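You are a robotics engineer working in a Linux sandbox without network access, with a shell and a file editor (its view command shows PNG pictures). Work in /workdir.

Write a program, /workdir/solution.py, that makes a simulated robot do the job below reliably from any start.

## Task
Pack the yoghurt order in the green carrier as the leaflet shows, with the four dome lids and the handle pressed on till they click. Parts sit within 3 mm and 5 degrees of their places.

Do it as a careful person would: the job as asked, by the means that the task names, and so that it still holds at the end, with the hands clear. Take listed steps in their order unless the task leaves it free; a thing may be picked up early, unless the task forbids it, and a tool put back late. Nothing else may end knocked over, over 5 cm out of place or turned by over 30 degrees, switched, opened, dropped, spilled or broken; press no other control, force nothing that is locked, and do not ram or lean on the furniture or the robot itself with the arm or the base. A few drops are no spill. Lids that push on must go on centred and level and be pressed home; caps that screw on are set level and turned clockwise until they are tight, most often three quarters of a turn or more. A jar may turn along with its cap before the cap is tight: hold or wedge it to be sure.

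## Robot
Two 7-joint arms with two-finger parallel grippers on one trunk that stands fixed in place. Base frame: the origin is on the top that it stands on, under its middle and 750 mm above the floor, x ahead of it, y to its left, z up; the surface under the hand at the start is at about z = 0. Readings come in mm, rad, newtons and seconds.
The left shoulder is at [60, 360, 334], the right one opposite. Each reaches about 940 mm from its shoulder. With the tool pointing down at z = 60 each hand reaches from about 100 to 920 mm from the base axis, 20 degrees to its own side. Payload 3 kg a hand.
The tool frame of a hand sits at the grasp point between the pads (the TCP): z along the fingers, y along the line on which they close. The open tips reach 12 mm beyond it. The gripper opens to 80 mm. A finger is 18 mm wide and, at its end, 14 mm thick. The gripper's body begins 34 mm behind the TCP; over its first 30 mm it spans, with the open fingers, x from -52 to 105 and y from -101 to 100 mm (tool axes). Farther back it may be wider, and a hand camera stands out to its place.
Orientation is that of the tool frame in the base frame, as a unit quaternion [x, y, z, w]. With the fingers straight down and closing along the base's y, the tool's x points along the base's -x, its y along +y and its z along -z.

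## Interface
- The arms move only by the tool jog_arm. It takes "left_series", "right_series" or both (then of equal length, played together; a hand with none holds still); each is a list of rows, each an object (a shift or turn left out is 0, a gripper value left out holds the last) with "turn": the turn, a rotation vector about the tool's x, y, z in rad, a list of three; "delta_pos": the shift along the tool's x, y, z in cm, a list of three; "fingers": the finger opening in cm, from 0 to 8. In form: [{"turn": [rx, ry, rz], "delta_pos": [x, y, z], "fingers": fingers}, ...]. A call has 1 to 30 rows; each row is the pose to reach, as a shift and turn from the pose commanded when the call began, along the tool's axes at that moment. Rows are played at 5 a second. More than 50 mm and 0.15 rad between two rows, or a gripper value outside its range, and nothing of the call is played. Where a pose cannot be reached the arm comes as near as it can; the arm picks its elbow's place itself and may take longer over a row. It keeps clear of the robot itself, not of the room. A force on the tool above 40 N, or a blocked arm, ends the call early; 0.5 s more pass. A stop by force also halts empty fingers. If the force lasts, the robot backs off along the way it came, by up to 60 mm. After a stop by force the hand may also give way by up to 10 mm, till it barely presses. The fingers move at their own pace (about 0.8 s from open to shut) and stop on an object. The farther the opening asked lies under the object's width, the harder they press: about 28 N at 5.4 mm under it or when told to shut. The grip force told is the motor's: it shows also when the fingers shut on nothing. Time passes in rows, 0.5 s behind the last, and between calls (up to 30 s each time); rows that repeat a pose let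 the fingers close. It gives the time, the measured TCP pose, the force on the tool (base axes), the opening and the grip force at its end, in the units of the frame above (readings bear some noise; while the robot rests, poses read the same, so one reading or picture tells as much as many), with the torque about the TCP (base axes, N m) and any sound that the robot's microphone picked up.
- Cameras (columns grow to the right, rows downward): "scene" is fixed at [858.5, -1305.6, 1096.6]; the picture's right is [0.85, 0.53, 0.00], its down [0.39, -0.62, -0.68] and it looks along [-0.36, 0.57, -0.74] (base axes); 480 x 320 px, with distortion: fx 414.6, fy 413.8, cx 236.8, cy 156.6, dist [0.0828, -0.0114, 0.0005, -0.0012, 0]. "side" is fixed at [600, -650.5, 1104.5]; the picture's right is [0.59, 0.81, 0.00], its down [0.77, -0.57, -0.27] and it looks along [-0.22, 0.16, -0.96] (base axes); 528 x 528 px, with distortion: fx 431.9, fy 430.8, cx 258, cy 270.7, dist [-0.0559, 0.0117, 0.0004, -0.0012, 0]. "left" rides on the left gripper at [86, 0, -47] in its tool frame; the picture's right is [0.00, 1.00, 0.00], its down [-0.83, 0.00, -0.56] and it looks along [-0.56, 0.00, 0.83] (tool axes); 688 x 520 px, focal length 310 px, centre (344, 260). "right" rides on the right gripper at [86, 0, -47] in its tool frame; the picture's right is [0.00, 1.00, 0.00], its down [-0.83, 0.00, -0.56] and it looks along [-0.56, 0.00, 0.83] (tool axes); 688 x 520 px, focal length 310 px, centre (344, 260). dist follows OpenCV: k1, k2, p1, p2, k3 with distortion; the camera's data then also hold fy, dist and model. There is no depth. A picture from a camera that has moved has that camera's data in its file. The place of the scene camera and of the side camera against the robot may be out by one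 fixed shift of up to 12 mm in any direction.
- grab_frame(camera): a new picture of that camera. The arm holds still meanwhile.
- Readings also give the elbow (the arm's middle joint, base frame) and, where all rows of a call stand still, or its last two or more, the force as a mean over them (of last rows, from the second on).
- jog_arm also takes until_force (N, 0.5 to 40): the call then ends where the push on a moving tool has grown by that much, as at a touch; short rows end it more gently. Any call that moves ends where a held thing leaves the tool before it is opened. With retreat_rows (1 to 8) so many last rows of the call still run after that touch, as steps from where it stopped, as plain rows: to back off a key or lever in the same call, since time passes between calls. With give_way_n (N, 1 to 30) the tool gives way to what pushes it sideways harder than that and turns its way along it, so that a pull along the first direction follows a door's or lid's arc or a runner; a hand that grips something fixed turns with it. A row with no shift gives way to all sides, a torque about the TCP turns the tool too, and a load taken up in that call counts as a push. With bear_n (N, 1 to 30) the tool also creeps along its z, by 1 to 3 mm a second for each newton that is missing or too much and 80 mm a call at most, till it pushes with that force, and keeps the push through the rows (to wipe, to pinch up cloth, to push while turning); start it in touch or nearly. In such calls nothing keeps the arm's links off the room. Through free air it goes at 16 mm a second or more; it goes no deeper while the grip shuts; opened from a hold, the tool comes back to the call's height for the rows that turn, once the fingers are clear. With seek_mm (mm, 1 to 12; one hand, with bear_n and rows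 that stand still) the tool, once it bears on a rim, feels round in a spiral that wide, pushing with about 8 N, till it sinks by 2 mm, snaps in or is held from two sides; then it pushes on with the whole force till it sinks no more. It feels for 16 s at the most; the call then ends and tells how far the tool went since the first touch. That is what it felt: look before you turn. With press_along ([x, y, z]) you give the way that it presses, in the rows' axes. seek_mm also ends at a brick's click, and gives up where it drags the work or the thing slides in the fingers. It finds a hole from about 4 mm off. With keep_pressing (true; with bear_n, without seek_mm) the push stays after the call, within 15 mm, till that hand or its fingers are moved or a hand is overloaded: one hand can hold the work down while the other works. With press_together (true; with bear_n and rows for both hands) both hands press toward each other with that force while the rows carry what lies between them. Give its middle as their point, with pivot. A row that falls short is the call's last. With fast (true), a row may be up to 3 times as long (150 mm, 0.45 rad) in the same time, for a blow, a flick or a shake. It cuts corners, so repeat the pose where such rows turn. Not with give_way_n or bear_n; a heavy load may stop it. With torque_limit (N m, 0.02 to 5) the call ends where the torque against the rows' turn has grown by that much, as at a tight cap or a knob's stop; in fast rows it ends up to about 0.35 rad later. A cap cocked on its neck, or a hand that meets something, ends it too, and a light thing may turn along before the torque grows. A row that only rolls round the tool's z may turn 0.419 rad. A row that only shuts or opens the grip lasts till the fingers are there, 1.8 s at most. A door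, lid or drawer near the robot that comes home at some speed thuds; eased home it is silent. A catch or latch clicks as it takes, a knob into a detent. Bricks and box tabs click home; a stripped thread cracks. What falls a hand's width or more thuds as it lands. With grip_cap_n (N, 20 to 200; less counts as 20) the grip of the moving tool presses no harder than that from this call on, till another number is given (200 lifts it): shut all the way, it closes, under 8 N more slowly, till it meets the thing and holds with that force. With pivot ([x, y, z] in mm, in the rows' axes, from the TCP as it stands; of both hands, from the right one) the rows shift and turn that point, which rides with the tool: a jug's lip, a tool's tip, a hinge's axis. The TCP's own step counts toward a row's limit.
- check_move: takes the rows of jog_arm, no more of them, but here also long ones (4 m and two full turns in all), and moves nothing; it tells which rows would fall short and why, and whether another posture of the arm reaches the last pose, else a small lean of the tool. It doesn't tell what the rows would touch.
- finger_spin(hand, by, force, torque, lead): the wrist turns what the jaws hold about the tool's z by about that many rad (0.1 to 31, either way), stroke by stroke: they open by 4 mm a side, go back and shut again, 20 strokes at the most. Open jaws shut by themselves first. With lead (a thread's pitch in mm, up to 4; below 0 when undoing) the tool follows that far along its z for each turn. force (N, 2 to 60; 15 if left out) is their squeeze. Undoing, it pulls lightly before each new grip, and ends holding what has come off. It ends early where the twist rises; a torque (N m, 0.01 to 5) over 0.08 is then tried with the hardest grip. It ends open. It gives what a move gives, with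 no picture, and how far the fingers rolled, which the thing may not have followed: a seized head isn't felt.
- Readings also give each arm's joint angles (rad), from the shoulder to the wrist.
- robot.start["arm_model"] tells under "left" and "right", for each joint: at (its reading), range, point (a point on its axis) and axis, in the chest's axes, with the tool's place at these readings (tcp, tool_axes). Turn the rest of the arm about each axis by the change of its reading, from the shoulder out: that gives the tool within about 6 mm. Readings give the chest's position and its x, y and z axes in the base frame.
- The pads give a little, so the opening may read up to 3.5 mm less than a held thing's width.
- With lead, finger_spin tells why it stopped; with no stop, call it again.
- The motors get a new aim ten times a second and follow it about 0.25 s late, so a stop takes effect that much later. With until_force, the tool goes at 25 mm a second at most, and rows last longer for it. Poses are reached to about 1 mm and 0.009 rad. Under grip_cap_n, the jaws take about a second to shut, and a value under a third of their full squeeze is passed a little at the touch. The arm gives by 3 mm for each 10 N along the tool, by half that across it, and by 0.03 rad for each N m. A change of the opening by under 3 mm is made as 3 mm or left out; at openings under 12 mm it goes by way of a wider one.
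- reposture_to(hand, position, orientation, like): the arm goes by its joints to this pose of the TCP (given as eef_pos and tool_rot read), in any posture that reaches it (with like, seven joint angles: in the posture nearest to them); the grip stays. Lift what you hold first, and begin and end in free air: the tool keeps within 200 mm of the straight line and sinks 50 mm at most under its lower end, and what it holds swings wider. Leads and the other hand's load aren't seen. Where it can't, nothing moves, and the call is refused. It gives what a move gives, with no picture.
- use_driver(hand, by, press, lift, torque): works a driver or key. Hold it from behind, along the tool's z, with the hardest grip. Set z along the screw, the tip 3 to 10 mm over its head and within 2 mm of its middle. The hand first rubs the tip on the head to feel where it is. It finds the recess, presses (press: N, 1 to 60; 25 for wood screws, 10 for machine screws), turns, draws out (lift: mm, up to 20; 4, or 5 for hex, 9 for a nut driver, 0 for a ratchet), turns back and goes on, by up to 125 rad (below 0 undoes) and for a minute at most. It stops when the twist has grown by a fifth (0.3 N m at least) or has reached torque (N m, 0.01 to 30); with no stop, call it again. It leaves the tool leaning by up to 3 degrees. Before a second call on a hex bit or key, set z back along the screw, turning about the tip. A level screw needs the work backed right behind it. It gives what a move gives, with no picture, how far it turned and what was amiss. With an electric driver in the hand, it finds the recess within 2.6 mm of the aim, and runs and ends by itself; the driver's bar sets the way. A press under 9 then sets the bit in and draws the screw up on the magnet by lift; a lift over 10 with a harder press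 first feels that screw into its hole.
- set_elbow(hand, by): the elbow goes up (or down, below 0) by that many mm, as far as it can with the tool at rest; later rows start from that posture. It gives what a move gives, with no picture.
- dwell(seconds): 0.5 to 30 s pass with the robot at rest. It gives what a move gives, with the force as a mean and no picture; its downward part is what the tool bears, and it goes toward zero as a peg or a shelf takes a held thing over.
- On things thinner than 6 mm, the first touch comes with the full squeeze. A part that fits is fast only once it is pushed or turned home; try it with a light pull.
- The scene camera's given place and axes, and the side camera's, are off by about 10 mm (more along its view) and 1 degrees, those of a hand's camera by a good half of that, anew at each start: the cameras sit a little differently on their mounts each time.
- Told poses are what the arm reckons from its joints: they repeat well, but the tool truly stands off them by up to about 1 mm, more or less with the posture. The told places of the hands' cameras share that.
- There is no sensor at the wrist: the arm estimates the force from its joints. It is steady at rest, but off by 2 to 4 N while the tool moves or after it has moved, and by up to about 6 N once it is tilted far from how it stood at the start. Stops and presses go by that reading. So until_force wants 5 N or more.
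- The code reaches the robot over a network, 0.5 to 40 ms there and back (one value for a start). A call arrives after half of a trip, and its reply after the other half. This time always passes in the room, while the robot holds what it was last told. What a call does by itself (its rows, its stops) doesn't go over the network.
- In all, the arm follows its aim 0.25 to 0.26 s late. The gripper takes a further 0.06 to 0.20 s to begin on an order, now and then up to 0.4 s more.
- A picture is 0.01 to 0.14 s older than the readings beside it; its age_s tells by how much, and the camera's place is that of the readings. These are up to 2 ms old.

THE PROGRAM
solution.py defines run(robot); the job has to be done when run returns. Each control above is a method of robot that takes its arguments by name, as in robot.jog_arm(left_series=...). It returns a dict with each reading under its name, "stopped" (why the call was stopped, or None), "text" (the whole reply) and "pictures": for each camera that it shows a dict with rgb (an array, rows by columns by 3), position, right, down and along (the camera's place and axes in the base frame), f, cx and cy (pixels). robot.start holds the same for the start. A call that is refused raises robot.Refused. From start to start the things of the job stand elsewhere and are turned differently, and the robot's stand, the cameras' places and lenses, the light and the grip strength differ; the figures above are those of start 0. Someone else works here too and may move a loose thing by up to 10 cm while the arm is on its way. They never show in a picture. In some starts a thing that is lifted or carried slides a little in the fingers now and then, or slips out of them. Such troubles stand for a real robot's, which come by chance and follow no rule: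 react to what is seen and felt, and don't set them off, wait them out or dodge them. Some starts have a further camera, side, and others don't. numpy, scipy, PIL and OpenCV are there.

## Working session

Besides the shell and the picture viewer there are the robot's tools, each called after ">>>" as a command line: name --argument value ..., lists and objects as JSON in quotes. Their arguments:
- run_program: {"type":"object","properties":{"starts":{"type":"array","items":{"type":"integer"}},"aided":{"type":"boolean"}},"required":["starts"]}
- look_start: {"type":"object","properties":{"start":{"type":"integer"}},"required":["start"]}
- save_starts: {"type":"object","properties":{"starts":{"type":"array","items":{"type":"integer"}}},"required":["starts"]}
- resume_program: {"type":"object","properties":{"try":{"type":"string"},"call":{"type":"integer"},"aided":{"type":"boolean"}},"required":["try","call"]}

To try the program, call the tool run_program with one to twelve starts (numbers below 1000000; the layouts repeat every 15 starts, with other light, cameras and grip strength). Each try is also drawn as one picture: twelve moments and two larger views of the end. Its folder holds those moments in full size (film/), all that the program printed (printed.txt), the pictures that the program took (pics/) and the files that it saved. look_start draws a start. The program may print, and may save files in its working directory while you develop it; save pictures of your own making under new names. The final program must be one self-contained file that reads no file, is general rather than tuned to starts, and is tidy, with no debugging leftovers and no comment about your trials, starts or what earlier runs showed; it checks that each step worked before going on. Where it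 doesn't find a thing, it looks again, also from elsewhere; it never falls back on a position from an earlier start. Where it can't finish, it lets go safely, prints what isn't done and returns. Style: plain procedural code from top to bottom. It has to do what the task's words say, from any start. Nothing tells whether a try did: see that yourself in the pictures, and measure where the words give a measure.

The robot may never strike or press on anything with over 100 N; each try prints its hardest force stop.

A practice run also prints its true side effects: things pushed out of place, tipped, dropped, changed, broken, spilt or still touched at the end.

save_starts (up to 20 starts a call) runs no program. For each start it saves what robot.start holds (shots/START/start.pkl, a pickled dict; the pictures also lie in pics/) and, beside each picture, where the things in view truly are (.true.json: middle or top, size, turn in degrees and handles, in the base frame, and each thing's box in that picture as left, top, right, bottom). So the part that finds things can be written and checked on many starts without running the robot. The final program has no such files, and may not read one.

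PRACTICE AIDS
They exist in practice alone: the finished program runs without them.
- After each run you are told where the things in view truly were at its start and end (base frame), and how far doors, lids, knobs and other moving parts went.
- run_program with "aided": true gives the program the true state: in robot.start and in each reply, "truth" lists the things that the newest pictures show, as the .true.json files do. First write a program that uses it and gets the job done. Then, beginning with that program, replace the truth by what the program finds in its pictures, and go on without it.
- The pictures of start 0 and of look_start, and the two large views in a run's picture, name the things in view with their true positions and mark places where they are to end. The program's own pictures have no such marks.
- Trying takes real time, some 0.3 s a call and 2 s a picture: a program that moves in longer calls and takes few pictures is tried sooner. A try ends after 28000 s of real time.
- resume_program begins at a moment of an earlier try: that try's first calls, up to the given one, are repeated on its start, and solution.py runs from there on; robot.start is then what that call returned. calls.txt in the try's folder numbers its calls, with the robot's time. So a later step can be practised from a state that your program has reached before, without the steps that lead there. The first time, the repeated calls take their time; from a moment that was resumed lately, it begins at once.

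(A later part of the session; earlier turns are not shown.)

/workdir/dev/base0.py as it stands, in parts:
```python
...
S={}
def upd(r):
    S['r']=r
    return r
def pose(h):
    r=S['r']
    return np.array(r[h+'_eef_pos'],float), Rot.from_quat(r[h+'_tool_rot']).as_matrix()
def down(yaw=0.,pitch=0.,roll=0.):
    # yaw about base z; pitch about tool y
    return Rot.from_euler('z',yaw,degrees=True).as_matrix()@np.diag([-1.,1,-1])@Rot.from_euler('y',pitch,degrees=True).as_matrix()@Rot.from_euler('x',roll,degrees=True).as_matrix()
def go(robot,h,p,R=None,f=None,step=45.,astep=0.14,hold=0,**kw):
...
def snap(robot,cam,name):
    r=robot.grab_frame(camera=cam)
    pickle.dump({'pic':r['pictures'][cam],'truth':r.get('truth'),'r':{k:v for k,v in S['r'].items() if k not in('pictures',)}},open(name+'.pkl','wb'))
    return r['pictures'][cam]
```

View /workdir/pics/m.png

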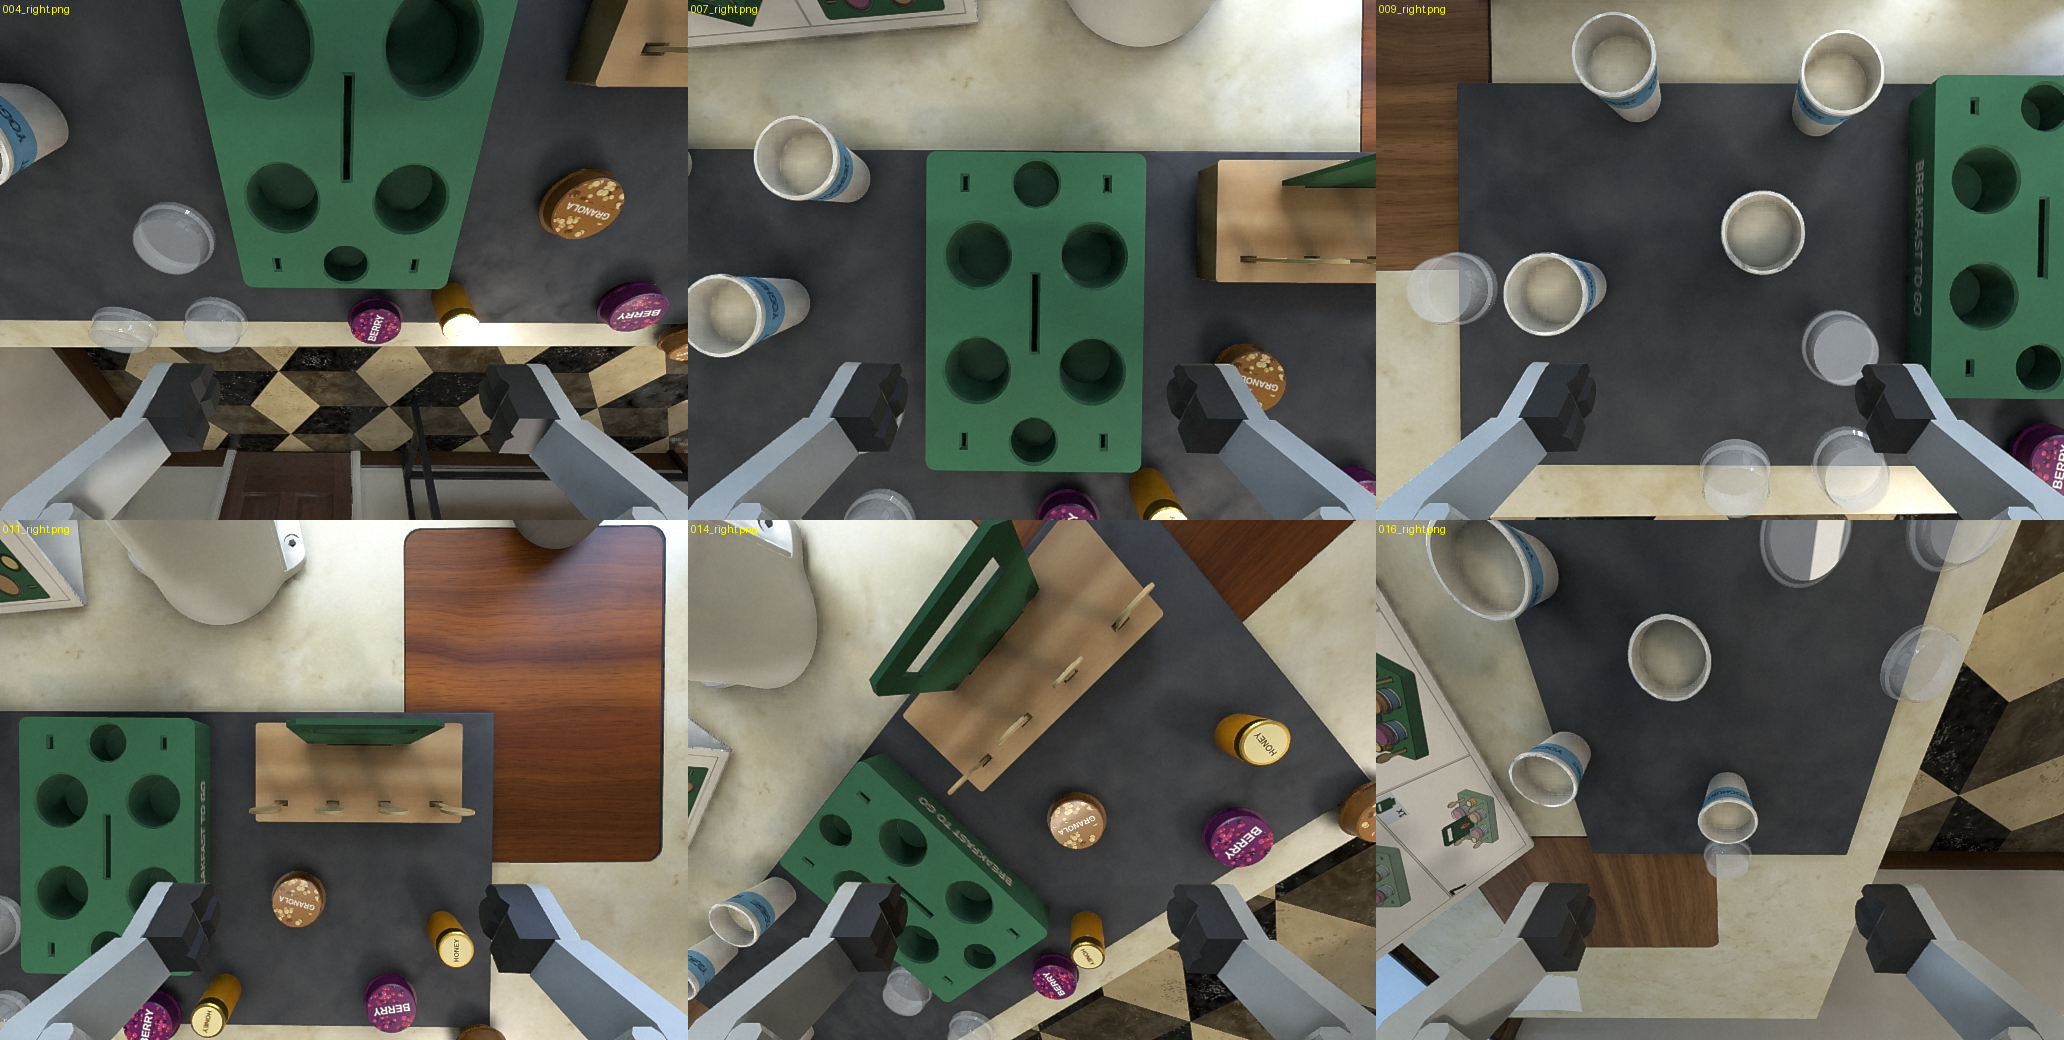

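View /workdir/pics/leaf.png

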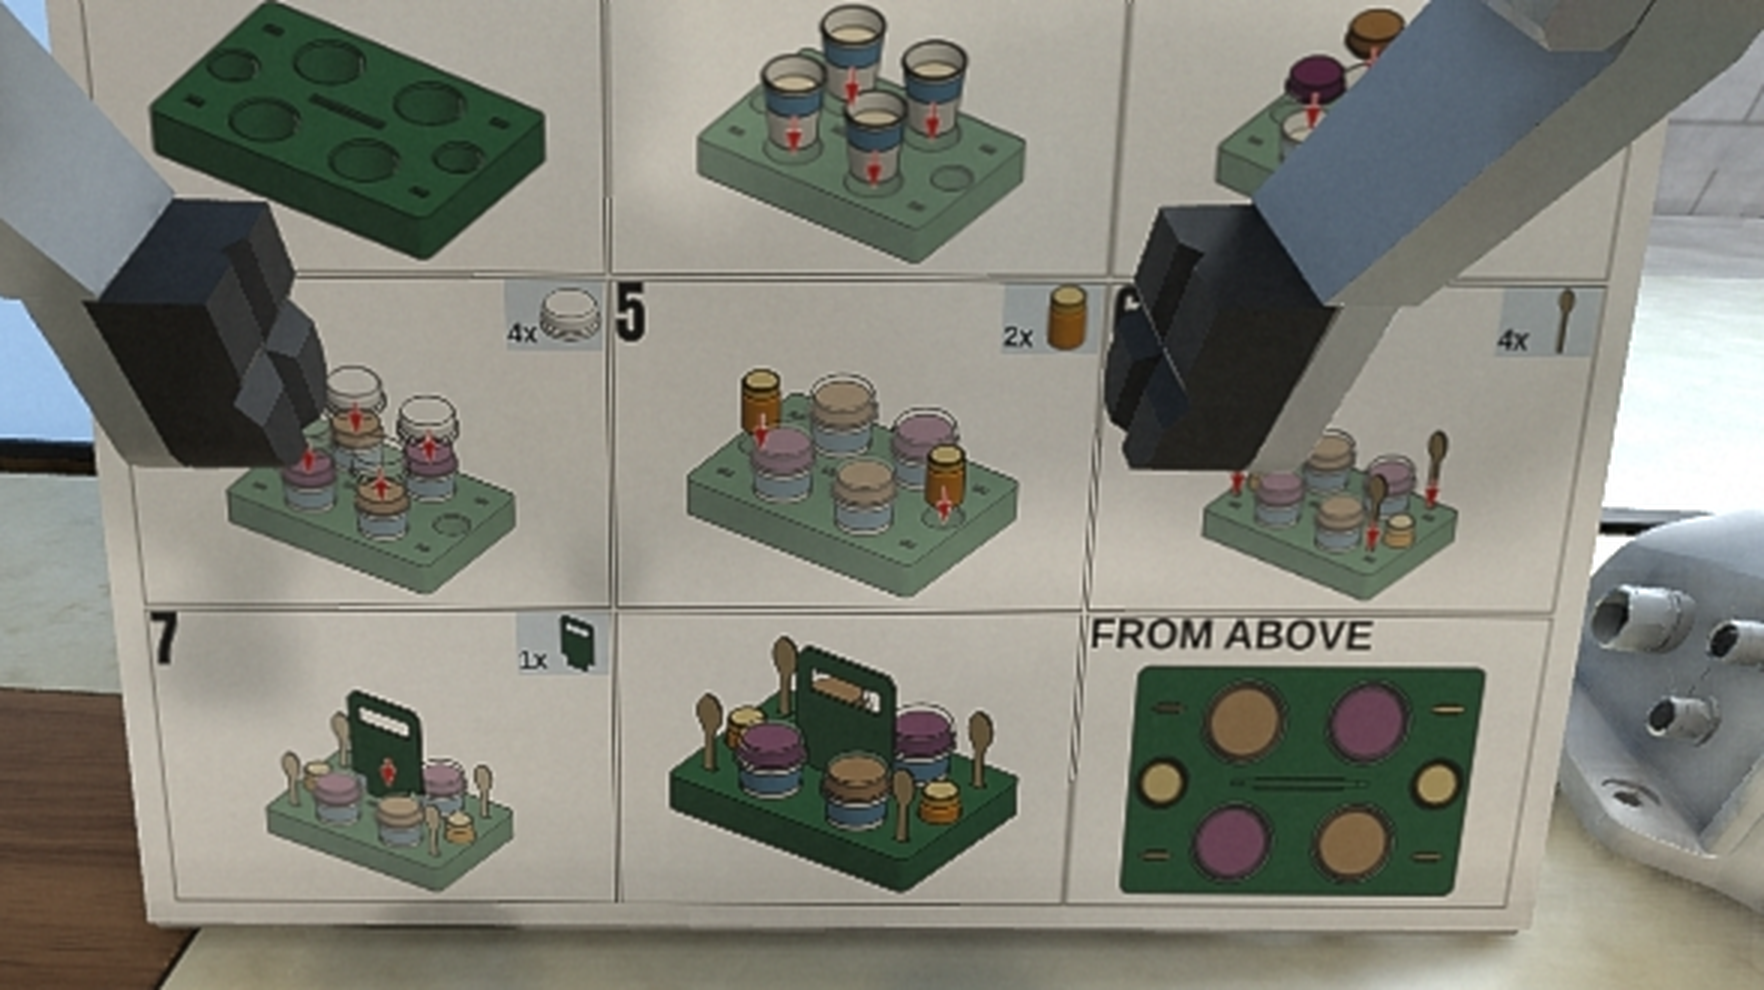

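```bash
cd /workdir; cat > dev/rect.py <<'EOF'
import numpy as np, cv2, pickle
def proj(c,P):
    d=np.asarray(P,float)-c['position']
    x=d@c['right'];y=d@c['down'];z=d@c['along']
    x=x/z;y=y/z
    if 'dist' in c:
        k1,k2,p1,p2,k3=c['dist']; r2=x*x+y*y; g=1+k1*r2+k2*r2*r2+k3*r2**3
        x,y=x*g+2*p1*x*y+p2*(r2+2*x*x), y*g+p1*(r2+2*y*y)+2*p2*x*y
    return np.stack([c['cx']+c['f']*x,c['cy']+c.get('fy',c['f'])*y],-1)
def plane(c,o,u,v,w,h,s=1.):
    a,b=np.meshgrid(np.arange(w)*s,np.arange(h)*s)
    P=np.array(o,float)+a[...,None]*np.array(u,float)+b[...,None]*np.array(v,float)
    uv=proj(c,P).astype(np.float32)
    return cv2.remap(c['rgb'],uv[...,0],uv[...,1],cv2.INTER_CUBIC)
EOF
python3 -c "
import sys; sys.path.insert(0,'dev')
from rect import *
from PIL import Image
W=Image.new('RGB',(400*5,300*6))
for s in range(15):
    d=pickle.load(open(f'shots/{s}/start.pkl','rb'))
    for k,cam in enumerate(['side','scene']):
        im=plane(d['pictures'][cam],[-130,-1000,290],[0,1,0],[0.66,0,-0.75],400,300,1.5)
        im=np.clip(im.astype(float)*130/np.percentile(im,70),0,255).astype('uint8')
        W.paste(Image.fromarray(im),(400*(s%5),300*(s//5*2+k)))
W.save('pics/m.png')
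"
```

```text
(no output)
```

View /workdir/pics/m.png

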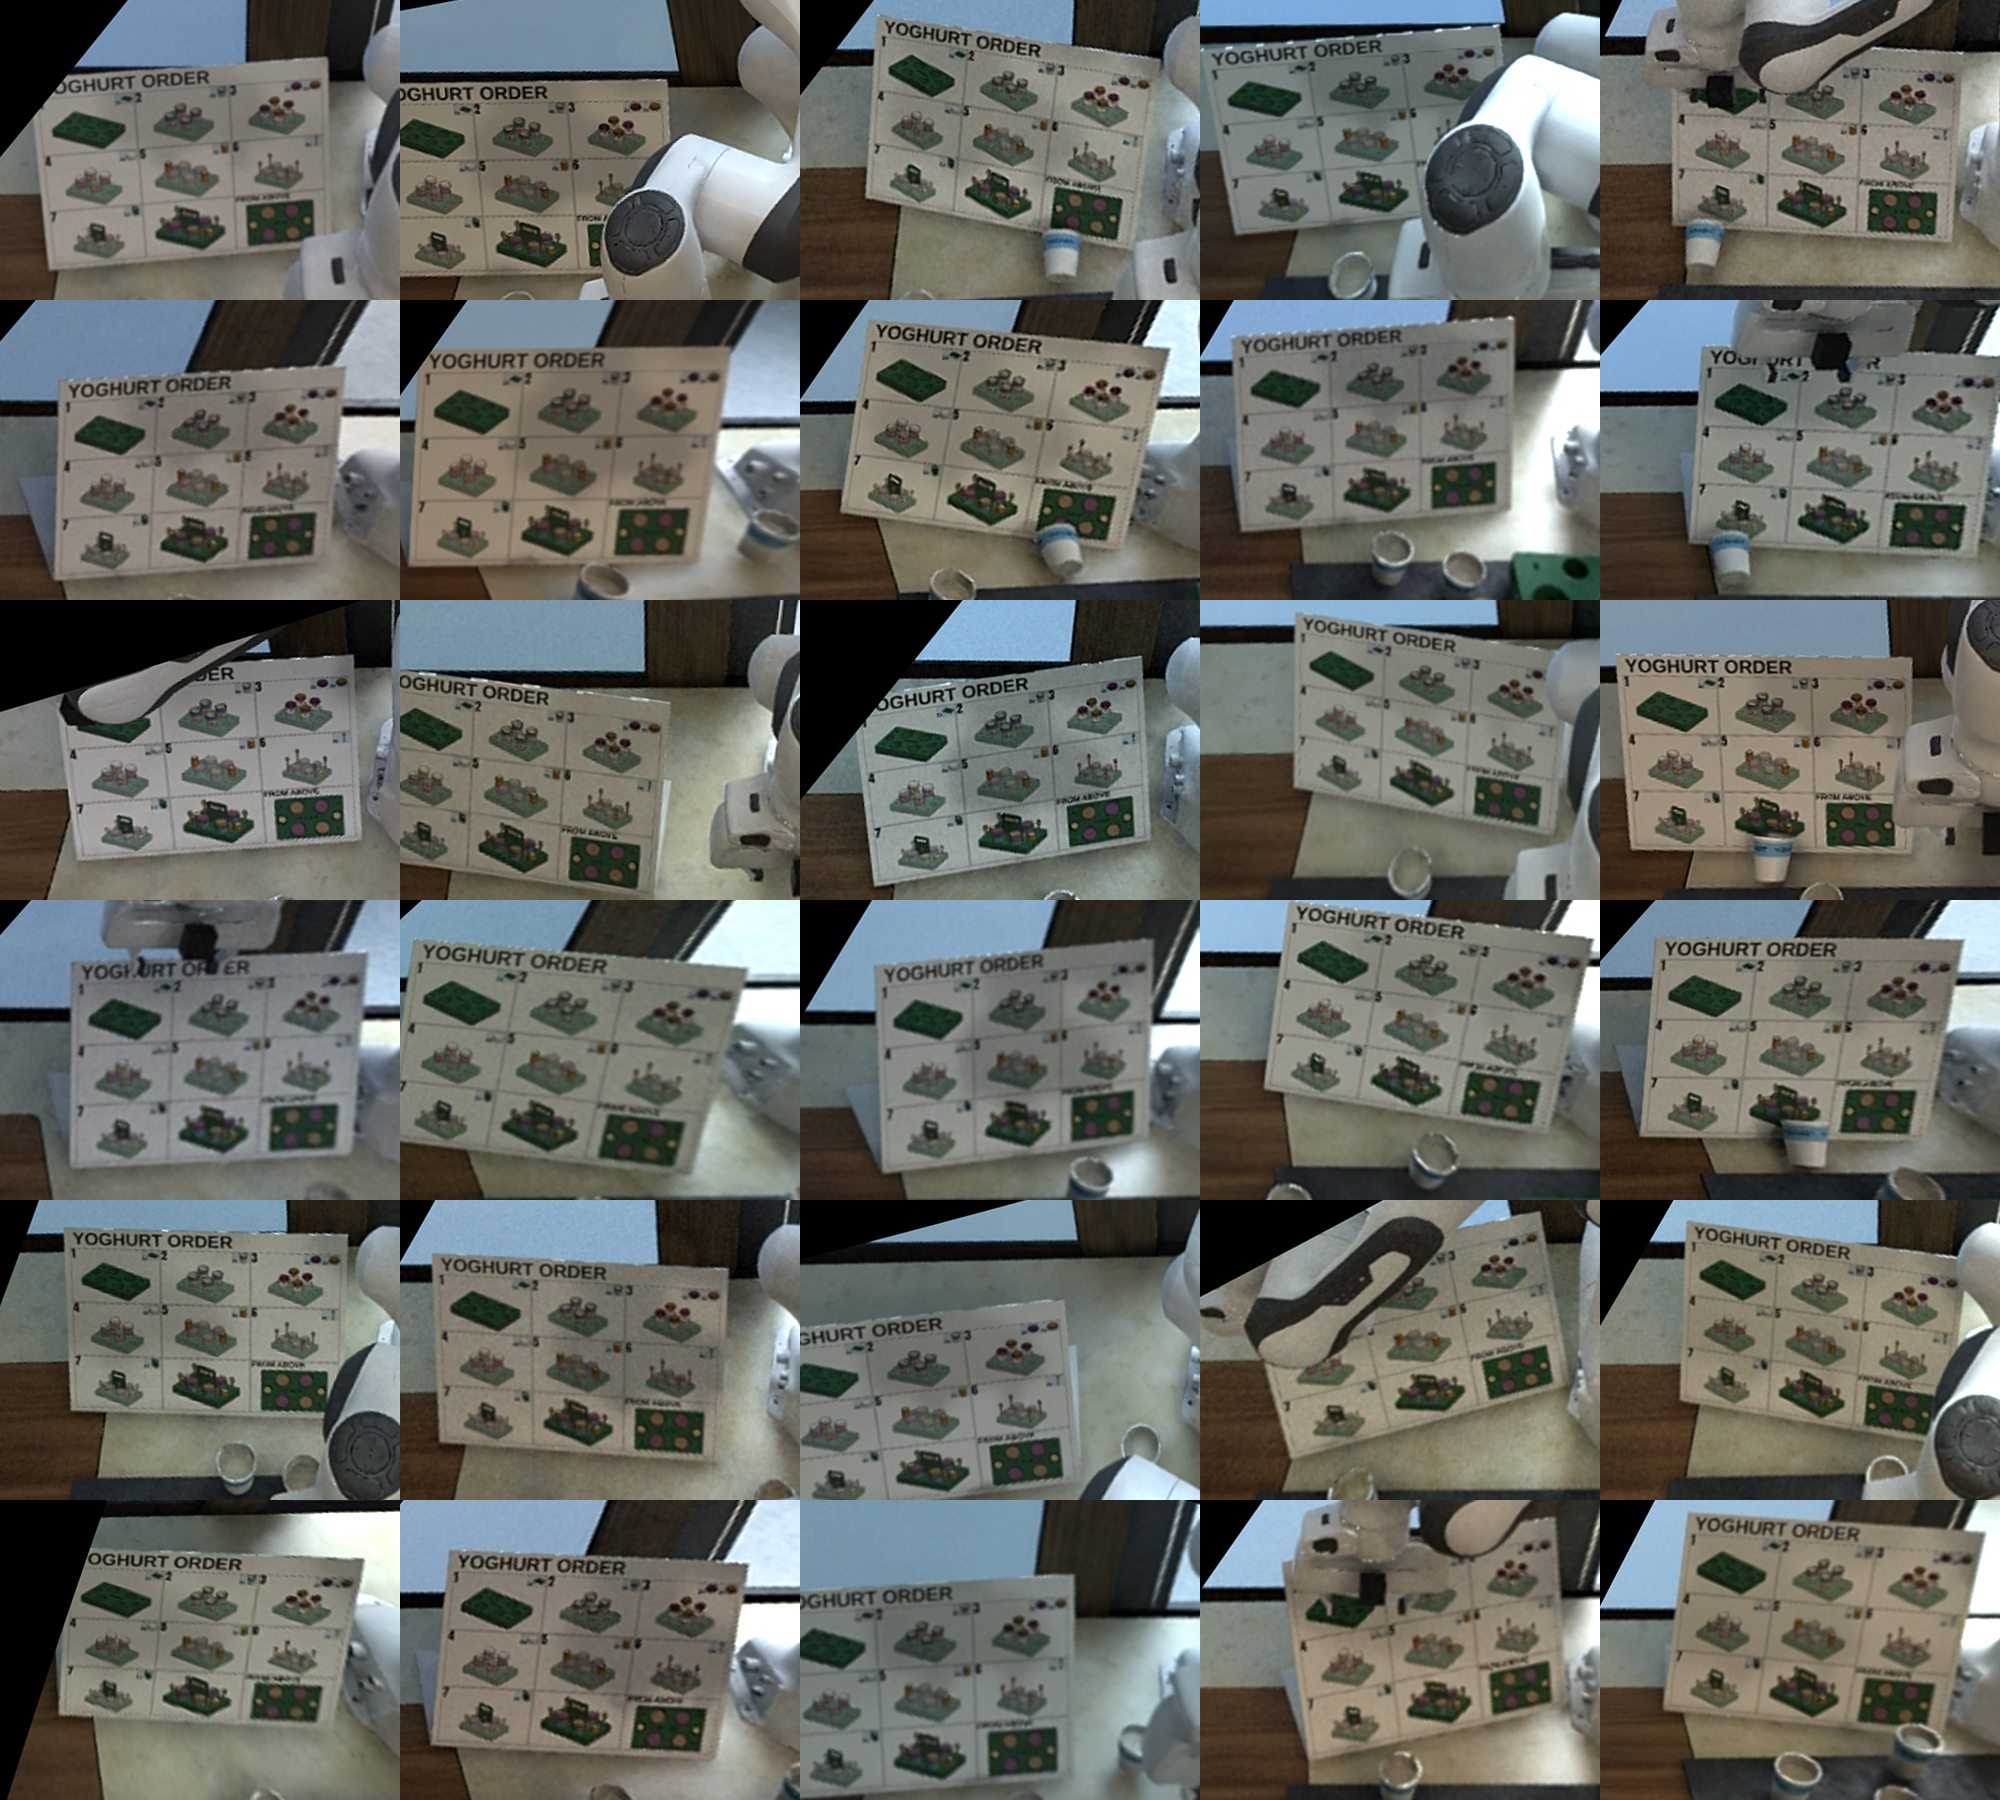

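```bash
cd /workdir; cat > dev/kin.py <<'EOF'
import numpy as np, pickle
from scipy.spatial.transform import Rotation as Rot
def poe(m,q):
    R=np.eye(3);p=np.zeros(3);pts=[]
    for i in range(7):
        c=np.array(m['point'][i]);a=np.array(m['axis'][i]);a=a/np.linalg.norm(a)
        pts.append(R@c+p)
        Ri=Rot.from_rotvec(a*(q[i]-m['at'][i])).as_matrix()
        p=p+R@(c-Ri@c);R=R@Ri
    return R@np.array(m['tcp'])+p+[0,0,334], R@np.array(m['tool_axes']).T, np.array(pts)+[0,0,334]
DH=[(0,0,0),(0,0,-np.pi/2),(0,316,np.pi/2),(82.5,0,np.pi/2),(-82.5,384,-np.pi/2),(0,0,np.pi/2),(88,0,np.pi/2)]
def fk(q):
    T=np.eye(4);T[:3,3]=[60,-360,334];out=[]
    for (a,d,al),t in zip(DH,q):
        ca,sa,ct,st=np.cos(al),np.sin(al),np.cos(t),np.sin(t)
        T=T@np.array([[ct,-st,0,a],[st*ca,ct*ca,-sa,-d*sa],[st*sa,ct*sa,ca,d*ca],[0,0,0,1]]);out.append(T)
    return out
if __name__=='__main__':
  np.set_printoptions(precision=3,suppress=True)
  for s in [0,4,9]:
    d=pickle.load(open(f'shots/{s}/start.pkl','rb'));m=d['arm_model']['right']
    p,R,pts=poe(m,np.zeros(7));print(p,R,pts)
    q=np.array(m['at'])
    for sg in [(1,1,1,-1,1,-1,1)]:
        qq=q*sg; qq[5]+=np.pi
        F=fk(qq)
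        for T,a,pt in zip(F,m['axis'],m['point']): print(T[:3,3]-[0,0,334],pt,T[:3,2],a)
        print(F[-1][:3,:3].T@np.array(m['tool_axes']).T, F[-1][:3,:3].T@(np.array(m['tcp'])+[0,0,334]-F[-1][:3,3]))
EOF
python3 dev/kin.py
```

```text
[ -28.034 -359.998 1240.971] [[ 1. -0.  0.]
 [ 0.  1.  0.]
 [-0. -0.  1.]] [[  60.    -360.     334.   ]
 [  60.    -360.     334.   ]
 [  60.038 -359.968  650.004]
 [ 142.509 -360.025  649.988]
 [  59.977 -359.941 1033.948]
 [  59.977 -359.941 1033.948]
 [ -28.057 -360.014 1140.971]]
[  60. -360.    0.] [60.0, -360.0, 0.0] [0. 0. 1.] [0.0, 0.0, 1.0]
[  60. -360.    0.] [60.0, -360.0, 0.0] [0.426 0.905 0.   ] [0.4259, 0.9048, 0.0]
[-129.032 -271.007  237.072] [-129.0, -271.0, 237.1] [-0.598  0.282  0.75 ] [-0.5982, 0.2816, 0.7502]
[ -73.896 -299.161  291.603] [-73.9, -299.2, 291.6] [-0.442 -0.897 -0.016] [0.4421, 0.8968, 0.0159]
[ 273.88  -469.467  225.957] [273.9, -469.4, 226.0] [ 0.836 -0.405 -0.37 ] [0.8357, -0.4054, -0.3705]
[ 273.88  -469.467  225.957] [273.9, -469.4, 226.0] [-0.437 -0.9   -0.   ] [0.4364, 0.8997, 0.0]
[ 353.053 -507.882  225.98 ] [353.1, -507.9, 119.0] [ 0. -0. -1.] [0.0002, -0.0001, -1.0]
[[-1. -0. -0.]
 [ 0. -1.  0.]
 [-0.  0.  1.]] [ -0.005   0.003 206.98 ]
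[ -27.881 -359.914 1241.069] [[ 1.  0.  0.]
 [-0.  1. -0.]
 [-0.  0.  1.]] [[  60.    -360.     334.   ]
 [  60.    -360.     334.   ]
 [  60.03  -359.967  649.979]
 [ 142.493 -360.042  650.063]
 [  60.072 -360.029 1034.109]
 [  60.072 -360.029 1034.109]
 [ -27.98  -359.967 1141.069]]
[  60. -360.    0.] [60.0, -360.0, 0.0] [0. 0. 1.] [0.0, 0.0, 1.0]
[  60. -360.    0.] [60.0, -360.0, 0.0] [1.    0.029 0.   ] [0.9996, 0.0286, 0.0]
[  56.663 -243.465  293.708] [56.7, -243.5, 293.7] [-0.011  0.369  0.929] [-0.0106, 0.3688, 0.9295]
[  58.239 -320.129  324.144] [58.2, -320.1, 324.2] [-1.    -0.022 -0.003] [0.9998, 0.0216, 0.0028]
[  66.64  -691.831  197.536] [66.6, -691.8, 197.5] [ 0.02  -0.858 -0.514] [0.02, -0.8575, -0.514]
[  66.64  -691.831  197.536] [66.6, -691.8, 197.5] [-1.    -0.023  0.   ] [0.9997, 0.0233, -0.0001]
[  68.696 -779.807  197.596] [68.7, -779.9, 90.6] [-0.    -0.001 -1.   ] [-0.0001, -0.0006, -1.0]
[[-1.  0. -0.]
 [-0. -1. -0.]
 [-0. -0.  1.]] [ -0.083  -0.049 206.996]
[ -27.925 -359.953 1241.073] [[ 1.  0. -0.]
 [-0.  1.  0.]
 [ 0. -0.  1.]] [[  60.    -360.     334.   ]
 [  60.    -360.     334.   ]
 [  60.058 -359.98   650.021]
 [ 142.558 -359.957  650.016]
 [  60.055 -359.986 1034.015]
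 [  60.055 -359.986 1034.015]
 [ -27.974 -359.892 1141.073]]
[  60. -360.    0.] [60.0, -360.0, 0.0] [0. 0. 1.] [0.0, 0.0, 1.0]
[  60. -360.    0.] [60.0, -360.0, 0.0] [0.074 0.997 0.   ] [0.0738, 0.9973, 0.0]
[-210.014 -340.029  162.94 ] [-210.0, -340.0, 163.0] [-0.854  0.063  0.516] [-0.8545, 0.0633, 0.5156]
[-169.521 -358.752  232.337] [-169.5, -358.7, 232.4] [-0.17  -0.972 -0.163] [0.1703, 0.9718, 0.163]
[ 217.496 -425.251  224.745] [217.5, -425.3, 224.8] [ 0.965 -0.131 -0.226] [0.9652, -0.1312, -0.2261]
[ 217.496 -425.251  224.745] [217.5, -425.3, 224.8] [-0.134 -0.991  0.002] [0.1342, 0.991, -0.0021]
[ 304.701 -437.055  224.901] [304.9, -437.3, 117.9] [ 0.001 -0.002 -1.   ] [0.0015, -0.0023, -1.0]
[[-1.  0.  0.]
 [-0. -1. -0.]
 [ 0. -0.  1.]] [ -0.008   0.067 207.002]
```

```bash
cd /workdir; cat > dev/ik.py <<'EOF'
import numpy as np
SH=np.array([60.,-360,334])
LO=np.array([-2.86234,-1.72788,-2.86234,0.10472,-2.86234,-0.57596,-3.64774]);HI=np.array([2.86234,1.72788,2.86234,3.03687,2.86234,3.12414,2.07694])
def rz(a):
    c,s=np.cos(a),np.sin(a);R=np.zeros(np.shape(a)+(3,3));R[...,0,0]=c;R[...,1,1]=c;R[...,0,1]=-s;R[...,1,0]=s;R[...,2,2]=1;return R
def ry(a):
    c,s=np.cos(a),np.sin(a);R=np.zeros(np.shape(a)+(3,3));R[...,0,0]=c;R[...,2,2]=c;R[...,0,2]=s;R[...,2,0]=-s;R[...,1,1]=1;return R
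def fk(q):
    q=np.asarray(q,float)
    R3=rz(q[...,0])@ry(q[...,1])@rz(q[...,2]);E=SH+R3@[82.5,0,316]
    R4=R3@ry(q[...,3]);W=E+R4@[-82.5,0,384]
    R6=R4@rz(q[...,4])@ry(q[...,5])
    return W+R6@[-88,0,207],R6@rz(q[...,6]),E,W
def ik(p,R,q7=np.linspace(-3.64,2.07,240)):
    R6=R@rz(-q7);W=p-R6@[-88,0,207];d=W-SH
    a,b=np.hypot(82.5,316),np.hypot(82.5,384)
    with np.errstate(invalid='ignore'):
        q4=np.pi+np.arctan2(82.5,316)+np.arctan2(82.5,384)-np.arccos((a*a+b*b-(d*d).sum(-1))/(2*a*b))
        v=ry(-q4)@[82.5,0,316]+[-82.5,0,384]
        w=np.einsum('nij,ni->nj',R6,d)
        out=[]
        for sg in (1,-1):
            q6=np.arctan2(-w[:,0],w[:,2])+sg*np.arccos(v[:,2]/np.hypot(w[:,0],w[:,2]))
            q6=(q6+2)%(2*np.pi)-2
            R5=R6@ry(-q6);w5=np.einsum('nij,ni->nj',R5,d)
            q5=-np.arctan2(w5[:,1]/v[:,0],w5[:,0]/v[:,0])
            R3=R5@rz(-q5)@ry(-q4)
            for s2 in (1,-1):
                out.append(np.stack([np.arctan2(s2*R3[:,1,2],s2*R3[:,0,2]),s2*np.arccos(R3[:,2,2]),np.arctan2(s2*R3[:,2,1],-s2*R3[:,2,0]),q4,q5,q6,q7],-1))
    q=np.concatenate(out);m=np.minimum(q-LO,HI-q).min(-1)
    ok=m>0
    return q[ok],m[ok]
if __name__=='__main__':
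    np.set_printoptions(precision=2,suppress=True,linewidth=200)
    R=np.diag([-1.,1,-1])
    for z in (60,100,200):
      for r in (120,150,170,190,210,230,250,270,290,310,350):
        q,m=ik(np.array([60+r,-360,z]),R)
        if not len(q): print(z,r,'none');continue
        p,RR,E,W=fk(q); assert np.abs(p-[60+r,-360,z]).max()<1e-6
        k=m>0.05
        if not k.any(): print(z,r,'tight',m.max());continue
        i=np.argmax(np.where(k,E[:,2],-1e9));print(z,r,len(q),'highest elbow',E[i],q[i],'W',W[i],'best margin',m.max().round(2),E[np.argmax(m)])
EOF
python3 dev/ik.py
```

```text
60 120 tight 0.001280576530907851
60 150 59 highest elbow [ 166.15 -345.04  642.5 ] [-0.29  0.09  0.57  2.98  2.6  -0.1  -2.33] W [ 270.32 -295.92  267.  ] best margin 0.08 [ 170.74 -349.84  641.08]
60 170 109 highest elbow [ 169.01 -348.65  641.65] [-0.5   0.12  0.86  2.98  2.32 -0.12 -1.97] W [ 264.01 -278.84  267.  ] best margin 0.13 [ 180.12 -353.74  637.64]
60 190 151 highest elbow [ 176.04 -364.12  639.25] [-0.71  0.17  1.08  2.98  2.06 -0.17 -1.7 ] W [ 261.76 -272.79  267.  ] best margin 0.19 [ 189.6  -358.78  633.78]
60 210 173 highest elbow [ 191.53 -381.68  632.15] [-0.73  0.23  1.05  2.91  2.07 -0.23 -1.78] W [ 287.97 -273.85  267.  ] best margin 0.24 [ 199.17 -365.05  629.41]
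60 230 158 highest elbow [ 206.11 -383.8   625.11] [-0.59  0.26  0.84  2.8   2.28 -0.25 -2.06] W [ 331.6  -282.45  267.  ] best margin 0.3 [ 208.85 -372.66  624.43]
60 250 196 highest elbow [ 218.47 -382.77  618.66] [-0.46  0.29  0.64  2.69  2.47 -0.28 -2.33] W [ 370.32 -295.92  267.  ] best margin 0.31 [ 219.03 -379.03  618.62]
60 270 221 highest elbow [ 141.11 -269.26  637.07] [ 1.51  0.2  -1.17  2.98  1.18  0.2  -0.82] W [ 270.02 -295.61  267.  ] best margin 0.27 [ 229.14 -383.84  612.36]
60 290 284 highest elbow [ 157.66 -312.75  642.05] [ 1.03  0.11 -0.8   2.99  0.77  0.11 -0.53] W [ 274.26 -315.2   267.  ] best margin 0.24 [ 239.1  -386.35  605.83]
60 310 265 highest elbow [ 167.03 -359.28  642.56] [ 0.02  0.08 -0.01  2.98  0.01  0.09 -0.01] W [ 282.   -359.25  267.  ] best margin 0.21 [ 248.81 -389.01  598.9 ]
60 350 226 highest elbow [ 185.8  -359.07  635.39] [ 0.02  0.14 -0.01  2.86  0.01  0.14 -0.01] W [ 322.   -359.25  267.  ] best margin 0.32 [ 98.74 -56.09 447.13]
100 120 none
100 150 56 highest elbow [ 116.24 -380.17  655.08] [-2.2   0.13  2.37  2.98  2.8  -0.28 -2.64] W [ 287.01 -317.42  307.  ] best margin 0.06 [ 116.24 -380.17  655.08]
100 170 106 highest elbow [ 130.86 -380.51  652.15] [-1.89  0.11  2.04  2.91  2.8  -0.29 -2.66] W [ 308.01 -319.28  307.  ] best margin 0.11 [ 130.7  -384.04  651.94]
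100 190 138 highest elbow [ 144.81 -339.17  648.7 ] [ 1.48  0.1  -1.61  2.85 -2.81 -0.31 -3.59] W [ 329.22 -398.33  307.  ] best margin 0.17 [ 144.52 -390.38  648.  ]
100 210 126 highest elbow [ 158.18 -381.99  644.71] [-1.1   0.11  1.22  2.79  2.81 -0.33 -2.71] W [ 349.87 -323.05  307.  ] best margin 0.22 [ 157.94 -396.71  643.39]
100 230 116 highest elbow [ 171.09 -336.11  640.19] [ 0.85  0.14 -0.96  2.72 -2.8  -0.35 -3.57] W [ 370.11 -396.42  307.  ] best margin 0.21 [ 170.97 -397.05  638.92]
100 250 102 highest elbow [ 183.62 -335.24  635.28] [ 0.67  0.17 -0.77  2.66 -2.81 -0.38 -3.54] W [ 390.96 -394.5   307.  ] best margin 0.18 [ 183.58 -397.18  634.01]
100 270 134 highest elbow [ 195.83 -332.76  629.76] [ 0.58  0.21 -0.68  2.6  -2.8  -0.4  -3.54] W [ 410.96 -394.5   307.  ] best margin 0.16 [ 195.84 -396.98  628.69]
100 290 168 highest elbow [  75.68 -229.44  632.95] [ 2.11  0.39 -1.8   2.98  1.02  0.45 -0.68] W [ 281.43 -304.84  307.  ] best margin 0.14 [ 207.8  -396.36  622.96]
100 310 224 highest elbow [ 103.82 -405.51  654.42] [-2.41  0.16  2.27  2.99 -0.45  0.29  0.3 ] W [ 285.98 -386.18  307.  ] best margin 0.17 [  23.1  -681.99  374.3 ]
100 350 210 highest elbow [ 134.32 -358.66  652.02] [-0.13 -0.03  0.13  2.88  0.01  0.29 -0.01] W [ 322.   -359.25  307.  ] best margin 0.29 [  76.3  -664.88  449.94]
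200 120 none
200 150 none
200 170 none
200 190 none
200 210 none
200 230 none
200 250 tight 0.016942080264712223
200 270 64 highest elbow [-52.98 -74.85 446.2 ] [ 2.2   1.31 -1.98  2.98  1.13  1.38 -0.8 ] W [ 268.5  -297.06  407.  ] best margin 0.08 [ -22.14 -676.07  338.24]
200 290 138 highest elbow [ -50.31 -198.76  595.72] [ 2.49  0.79 -2.32  2.99  0.73  0.9  -0.51] W [ 273.21 -317.02  407.  ] best margin 0.13 [  -4.38 -678.91  362.54]
200 310 142 highest elbow [ -27.66 -357.61  648.6 ] [-0.01 -0.53  0.02  2.97  0.01  0.7  -0.01] W [ 282.   -359.25  407.  ] best margin 0.19 [  14.58 -680.14  379.92]
200 350 148 highest elbow [  20.02 -357.65  658.13] [-0.02 -0.38  0.02  2.85  0.01  0.67 -0.01] W [ 322.   -359.25  407.  ] best margin 0.31 [ 51.79 -41.57 406.07]
```

```bash
cd /workdir; sed '/^if __name__/,$d' dev/ik.py > dev/ik0.py; cat >> dev/base0.py <<'EOF'
def joints(h='right'): return np.array(S['r'][h+'_joint angles'])
def travel(robot,p,R,like=None):
    p=np.array(p,float)
    q,m=ik(p,R)
    if not len(q): print('NO IK',p); return None
    E=fk(q)[2]
    cost=np.abs(q-(joints() if like is None else like)).sum(1)*0.2+np.maximum(0,0.3-m)*10+(660-E[:,2])/200+np.abs(q[:,2])*.3+np.abs(q[:,4])*.2
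    qq=q[np.argmin(cost)]
    t=S['r']['t'];t0=time.time()
    try:
        r=upd(robot.reposture_to(hand='right',position=list(p),orientation=list(Rot.from_matrix(R).as_quat()),like=list(qq)))
    except robot.Refused as e:
        print('REFUSED',p,np.round(qq,2),e); return None
    p1,R1=pose('right')
    print('travel',np.round(p,1),'err',np.round(p1-p,1),np.round(np.degrees(Rot.from_matrix(R1@R.T).as_rotvec()),2),'q',np.round(qq,2),'dq',np.round(joints()-qq,2),'dt %.1f real %.1f'%(r['t']-t,time.time()-t0),r['stopped'],r['right_contact_force'])
    return r
def campose(target,dist,yaw,phi,row=260):
    """tool pose whose camera looks at target from dist"""
    R=down(yaw,phi)
    a=np.radians(34.2)+np.arctan((row-260)/310)
    return np.array(target,float)-R@(np.array([86,0,-47])+dist*np.array([-np.sin(a),0,np.cos(a)])),R
np.set_printoptions(precision=2,suppress=True,linewidth=200)
EOF
cat > dev/e2.py <<'EOF'
def run(robot):
    upd(robot.start)
    h='right'
    go(robot,'left',[500,350,350])
    k=0
    C=[363,-453,42]
    for tg,dist,yaw,phi in [(C,260,0,34),(C,260,60,34),(C,260,-60,34),(C,230,-100,15),(C,230,100,15),(C,200,170,0),(C,220,0,10),(C,300,-30,50),
        ([408,-498,42],150,0,34),([463,-453,42],140,0,34),([463,-453,42],140,90,10),
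        ([404,-824,40],150,-90,-10),([404,-824,40],170,0,34),([483,-590,20],150,-45,-15),([483,-590,20],150,-30,34),
        ([421,-271,20],150,170,-15),([421,-271,20],150,60,34),([524,-351,30],150,-140,-15),([300,-210,80],220,170,-15),([300,-210,80],220,120,-10),([300,-210,80],220,60,25)]:
        p,R=campose(tg,dist,yaw,phi,220)
        p0,R0=pose(h)
        if p0[2]<200: go(robot,h,[p0[0],p0[1],200])
        if travel(robot,[p[0],p[1],max(p[2],200)],R) is None: continue
        if p[2]<200: go(robot,h,p,R)
        snap(robot,h,'v%02d'%k);k+=1
    print(S['r']['text'])
EOF
cat dev/ik0.py dev/base0.py dev/e2.py > solution.py; python3 -c "
exec(open('solution.py').read())
C=[363,-453,42]
import re
src=open('dev/e2.py').read(); L=eval(src[src.index('[(C,260'):src.index(']:')+1])
for tg,dist,yaw,phi in L:
    p,R=campose(tg,dist,yaw,phi,220); q,m=ik(p,R); print(tg,yaw,phi,p,m.max() if len(m) else None)
"
```

```text
[363, -453, 42] 0 34 [ 440.39 -453.    212.92] 0.8086761471515516
[363, -453, 42] 60 34 [ 401.69 -385.98  212.92] 0.5146169510207184
[363, -453, 42] -60 34 [ 401.69 -520.02  212.92] 0.7304783229205473
[363, -453, 42] -100 15 [ 358.89 -476.32  199.44] 0.2743064195811957
[363, -453, 42] 100 15 [ 358.89 -429.68  199.44] 0.12705505322041644
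[363, -453, 42] 170 0 [ 367.26 -453.75  173.44] 0.20240753930240718
[363, -453, 42] 0 10 [ 375.77 -453.    191.34] 0.34535523853659944
[363, -453, 42] -30 50 [ 481.84 -521.61  221.75] 1.2130675792466232
[408, -498, 42] 0 34 [ 471.69 -498.    103.78] 0.9043603469180783
[463, -453, 42] 0 34 [ 525.45 -453.     93.86] 1.0447335487094593
[463, -453, 42] 90 10 [ 463.   -417.04  114.77] 0.4460460214789008
[404, -824, 40] -90 -10 [ 404.   -826.9   128.68] 0.897204494088157
[404, -824, 40] 0 34 [ 470.18 -824.    121.62] 0.9897498101128143
[483, -590, 20] -45 -15 [ 479.58 -586.58  108.6 ] 0.5553083991763583
[483, -590, 20] -30 34 [ 538.16 -621.85   81.78] 1.0390269963693375
[421, -271, 20] 170 -15 [ 425.77 -271.84  108.6 ] 0.502677548180154
[421, -271, 20] 60 34 [ 452.85 -215.84   81.78] 0.8142756300565615
[524, -351, 30] -140 -15 [ 527.71 -347.89  118.6 ] 0.6528027615062761
[300, -210, 80] 170 -15 [ 350.76 -218.95  220.74] 0.3645953517334384
[300, -210, 80] 120 -10 [ 319.54 -243.84  224.7 ] 0.16794026386761463
[300, -210, 80] 60 25 [ 325.49 -165.84  220.94] 0.5221987963852497
```

>>> run_program --starts '[0]'

```text
start 0: the program ran to its end; ended at 88 s after 71 calls; force stops 0; side effects: none; picture: runs/003_start0/film.png
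truly, at the start (base frame, mm): pot carrier middle [363.0, -453.0, 25.0], turned 180.0 degrees; yoghurt pot middle [239.0, -776.0, 38.0], turned -170.0 degrees; granola tub middle [582.0, -78.0, 16.0], turned 133.0 degrees; birch spoon middle [320.0, -285.0, 62.0], turned 90.0 degrees; yoghurt pot middle [251.0, -619.0, 38.0], turned -94.0 degrees; berry tub middle [549.0, -423.0, 19.0], turned 169.0 degrees; birch spoon middle [320.0, -235.0, 62.0], turned 90.0 degrees; yoghurt pot middle [361.0, -673.0, 38.0], turned 96.0 degrees; granola tub middle [421.0, -271.0, 19.0], turned -105.0 degrees; birch spoon middle [320.0, -185.0, 62.0], turned 90.0 degrees; yoghurt pot middle [404.0, -824.0, 38.0], turned -175.0 degrees; berry tub middle [528.0, -175.0, 19.0], turned -81.0 degrees; birch spoon middle [320.0, -135.0, 62.0], turned 90.0 degrees; honey portion middle [454.0, -119.0, 31.0], turned -180.0 degrees; honey portion middle [524.0, -351.0, 31.0], turned -13.0 degrees; dome lid middle [570.0, -689.0, 19.0], turned 67.0 degrees
truly, at the end (base frame, mm): pot carrier middle [363.0, -453.0, 25.0], turned 180.0 degrees; yoghurt pot middle [239.0, -776.0, 38.0], turned -170.0 degrees; granola tub middle [582.0, -78.0, 16.0], turned 133.0 degrees; birch spoon middle [320.0, -285.0, 62.0], turned 90.0 degrees; yoghurt pot middle [251.0, -619.0, 38.0], turned -94.0 degrees; berry tub middle [549.0, -423.0, 19.0], turned 169.0 degrees; birch spoon middle [320.0, -235.0, 62.0], turned 90.0 degrees; yoghurt pot middle [361.0, -673.0, 38.0], turned 96.0 degrees; granola tub middle [421.0, -271.0, 19.0], turned -105.0 degrees; birch spoon middle [320.0, -185.0, 62.0], turned 90.0 degrees; yoghurt pot middle [404.0, -824.0, 38.0], turned -175.0 degrees; berry tub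 middle [528.0, -175.0, 19.0], turned -81.0 degrees; birch spoon middle [320.0, -135.0, 62.0], turned 90.0 degrees; honey portion middle [454.0, -119.0, 31.0], turned -180.0 degrees; honey portion middle [524.0, -351.0, 31.0], turned -13.0 degrees; dome lid middle [570.0, -689.0, 19.0], turned 67.0 degrees
    0.   -0.  ] dt 4.6 real 1.4 None [0.6, 1.1, 0.5]
go right [ 425.8 -271.8  108.6] err [-0.4 -0.2  0.2] [-0.04  0.12 -0.07] F [-1.5, 2.0, 0.9] gap 79.9 0.0 t 66.7 None []
go right [ 425.4 -272.   200. ] err [-0.8  0.6  0.8] [-0.14 -0.34  0.02] F [-0.1, 0.6, -0.7] gap 79.9 0.1 t 67.9 None []
travel [ 452.8 -215.8  200. ] err [-0.1  0.1  0.1] [0.05 0.01 0.09] q [ 0.46  0.1   0.02  2.28 -0.32  1.29 -0.39] dq [-0.02 -0.    0.02  0.   -0.    0.    0.  ] dt 4.0 real 1.2 None [0.7, 2.8, -0.7]
go right [ 452.8 -215.8   81.8] err [ 0.6 -0.3  0.3] [-0.18 -0.16 -0.1 ] F [-1.5, 2.8, 0.0] gap 79.9 0.1 t 73.0 None []
go right [ 453.4 -216.1  200. ] err [-0.6 -0.7  0.3] [ 0.38 -0.16  0.09] F [-1.5, 3.3, -0.9] gap 79.9 0.1 t 74.1 None []
travel [ 527.7 -347.9  200. ] err [ 0.2  0.1 -0.2] [ 0.03  0.05 -0.25] q [-1.3   0.41  1.42  2.29 -0.61  1.12 -3.33] dq [-0.    0.01  0.   -0.   -0.01  0.01  0.01] dt 4.7 real 1.5 None [0.0, 1.9, 0.8]
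go right [ 527.7 -347.9  118.6] err [-0.3  0.7 -0.3] [-0.07  0.15  0.23] F [-0.5, 0.8, 2.0] gap 79.9 0.0 t 79.7 None []
go right [ 527.4 -347.2  200. ] err [ 0.  -1.   0.4] [ 0.09 -0.21  0.12] F [0.0, 3.3, -0.9] gap 79.9 0.0 t 80.6 None []
travel [ 350.8 -218.9  220.7] err [0.2 0.3 0.5] [-0.01  0.11  0.17] q [-0.33 -0.51  0.74  2.74  0.51  1.11 -2.97] dq [ 0.02  0.01 -0.02 -0.   -0.01 -0.    0.01] dt 2.3 real 0.7 None [0.0, 1.6, -1.1]
travel [ 319.5 -243.8  224.7] err [0.1 0.2 0.5] [-0.11 -0.25 -0.25] q [-0.31 -0.85  0.73  2.94  0.78  1.12 -2.33] dq [ 0.05  0.03 -0.05  0.01 -0.04 -0.03  0.04] dt 1.7 real 0.6 None [-1.1, 2.3, 0.4]
travel [ 325.5 -165.8  220.9] err [ 0.1 -0.2  0.2] [-0.13  0.27 -0.02] q [ 0.06 -0.31  0.65  2.62  0.02  1.18 -0.41] dq [ 0.02  0.01 -0.02 -0.   -0.01  0.    0.01] dt 3.2 real 1.1 None [-0.5, 1.2, -0.8]
t: 87.8
left_eef_pos: [499.7, 349.4, 350.1]
left_tool_rot: [0.0, 1.0, 0.0, 0.0]
left_contact_force: [0.2, 0.3, 1.5]
left_wrist_torque: [-0.11, -0.02, 0.1]
left_finger_gap: 79.9
left_finger_force: 0.0
left_joint angles: [0.265, -0.347, -0.225, 2.384, -0.086, 1.098, 0.094]
left_elbow: [34.0, 386.0, 658.8]
right_eef_pos: [325.6, -166.0, 221.1]
right_tool_rot: [-0.488, 0.845, -0.108, -0.19]
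right_contact_force: [-0.5, 1.2, -0.8]
right_wrist_torque: [-0.15, -0.03, 0.05]
right_finger_gap: 79.9
right_finger_force: 0.1
right_joint angles: [0.073, -0.305, 0.634, 2.615, 0.017, 1.187, -0.408]
right_elbow: [25.0, -314.0, 655.0]
chest position: [-0.0, -0.0, 333.9]
chest axes: [[1.0, 0.0, 0.0], [0.0, 1.0, 0.0], [0.0, 0.0, 1.0]]
```

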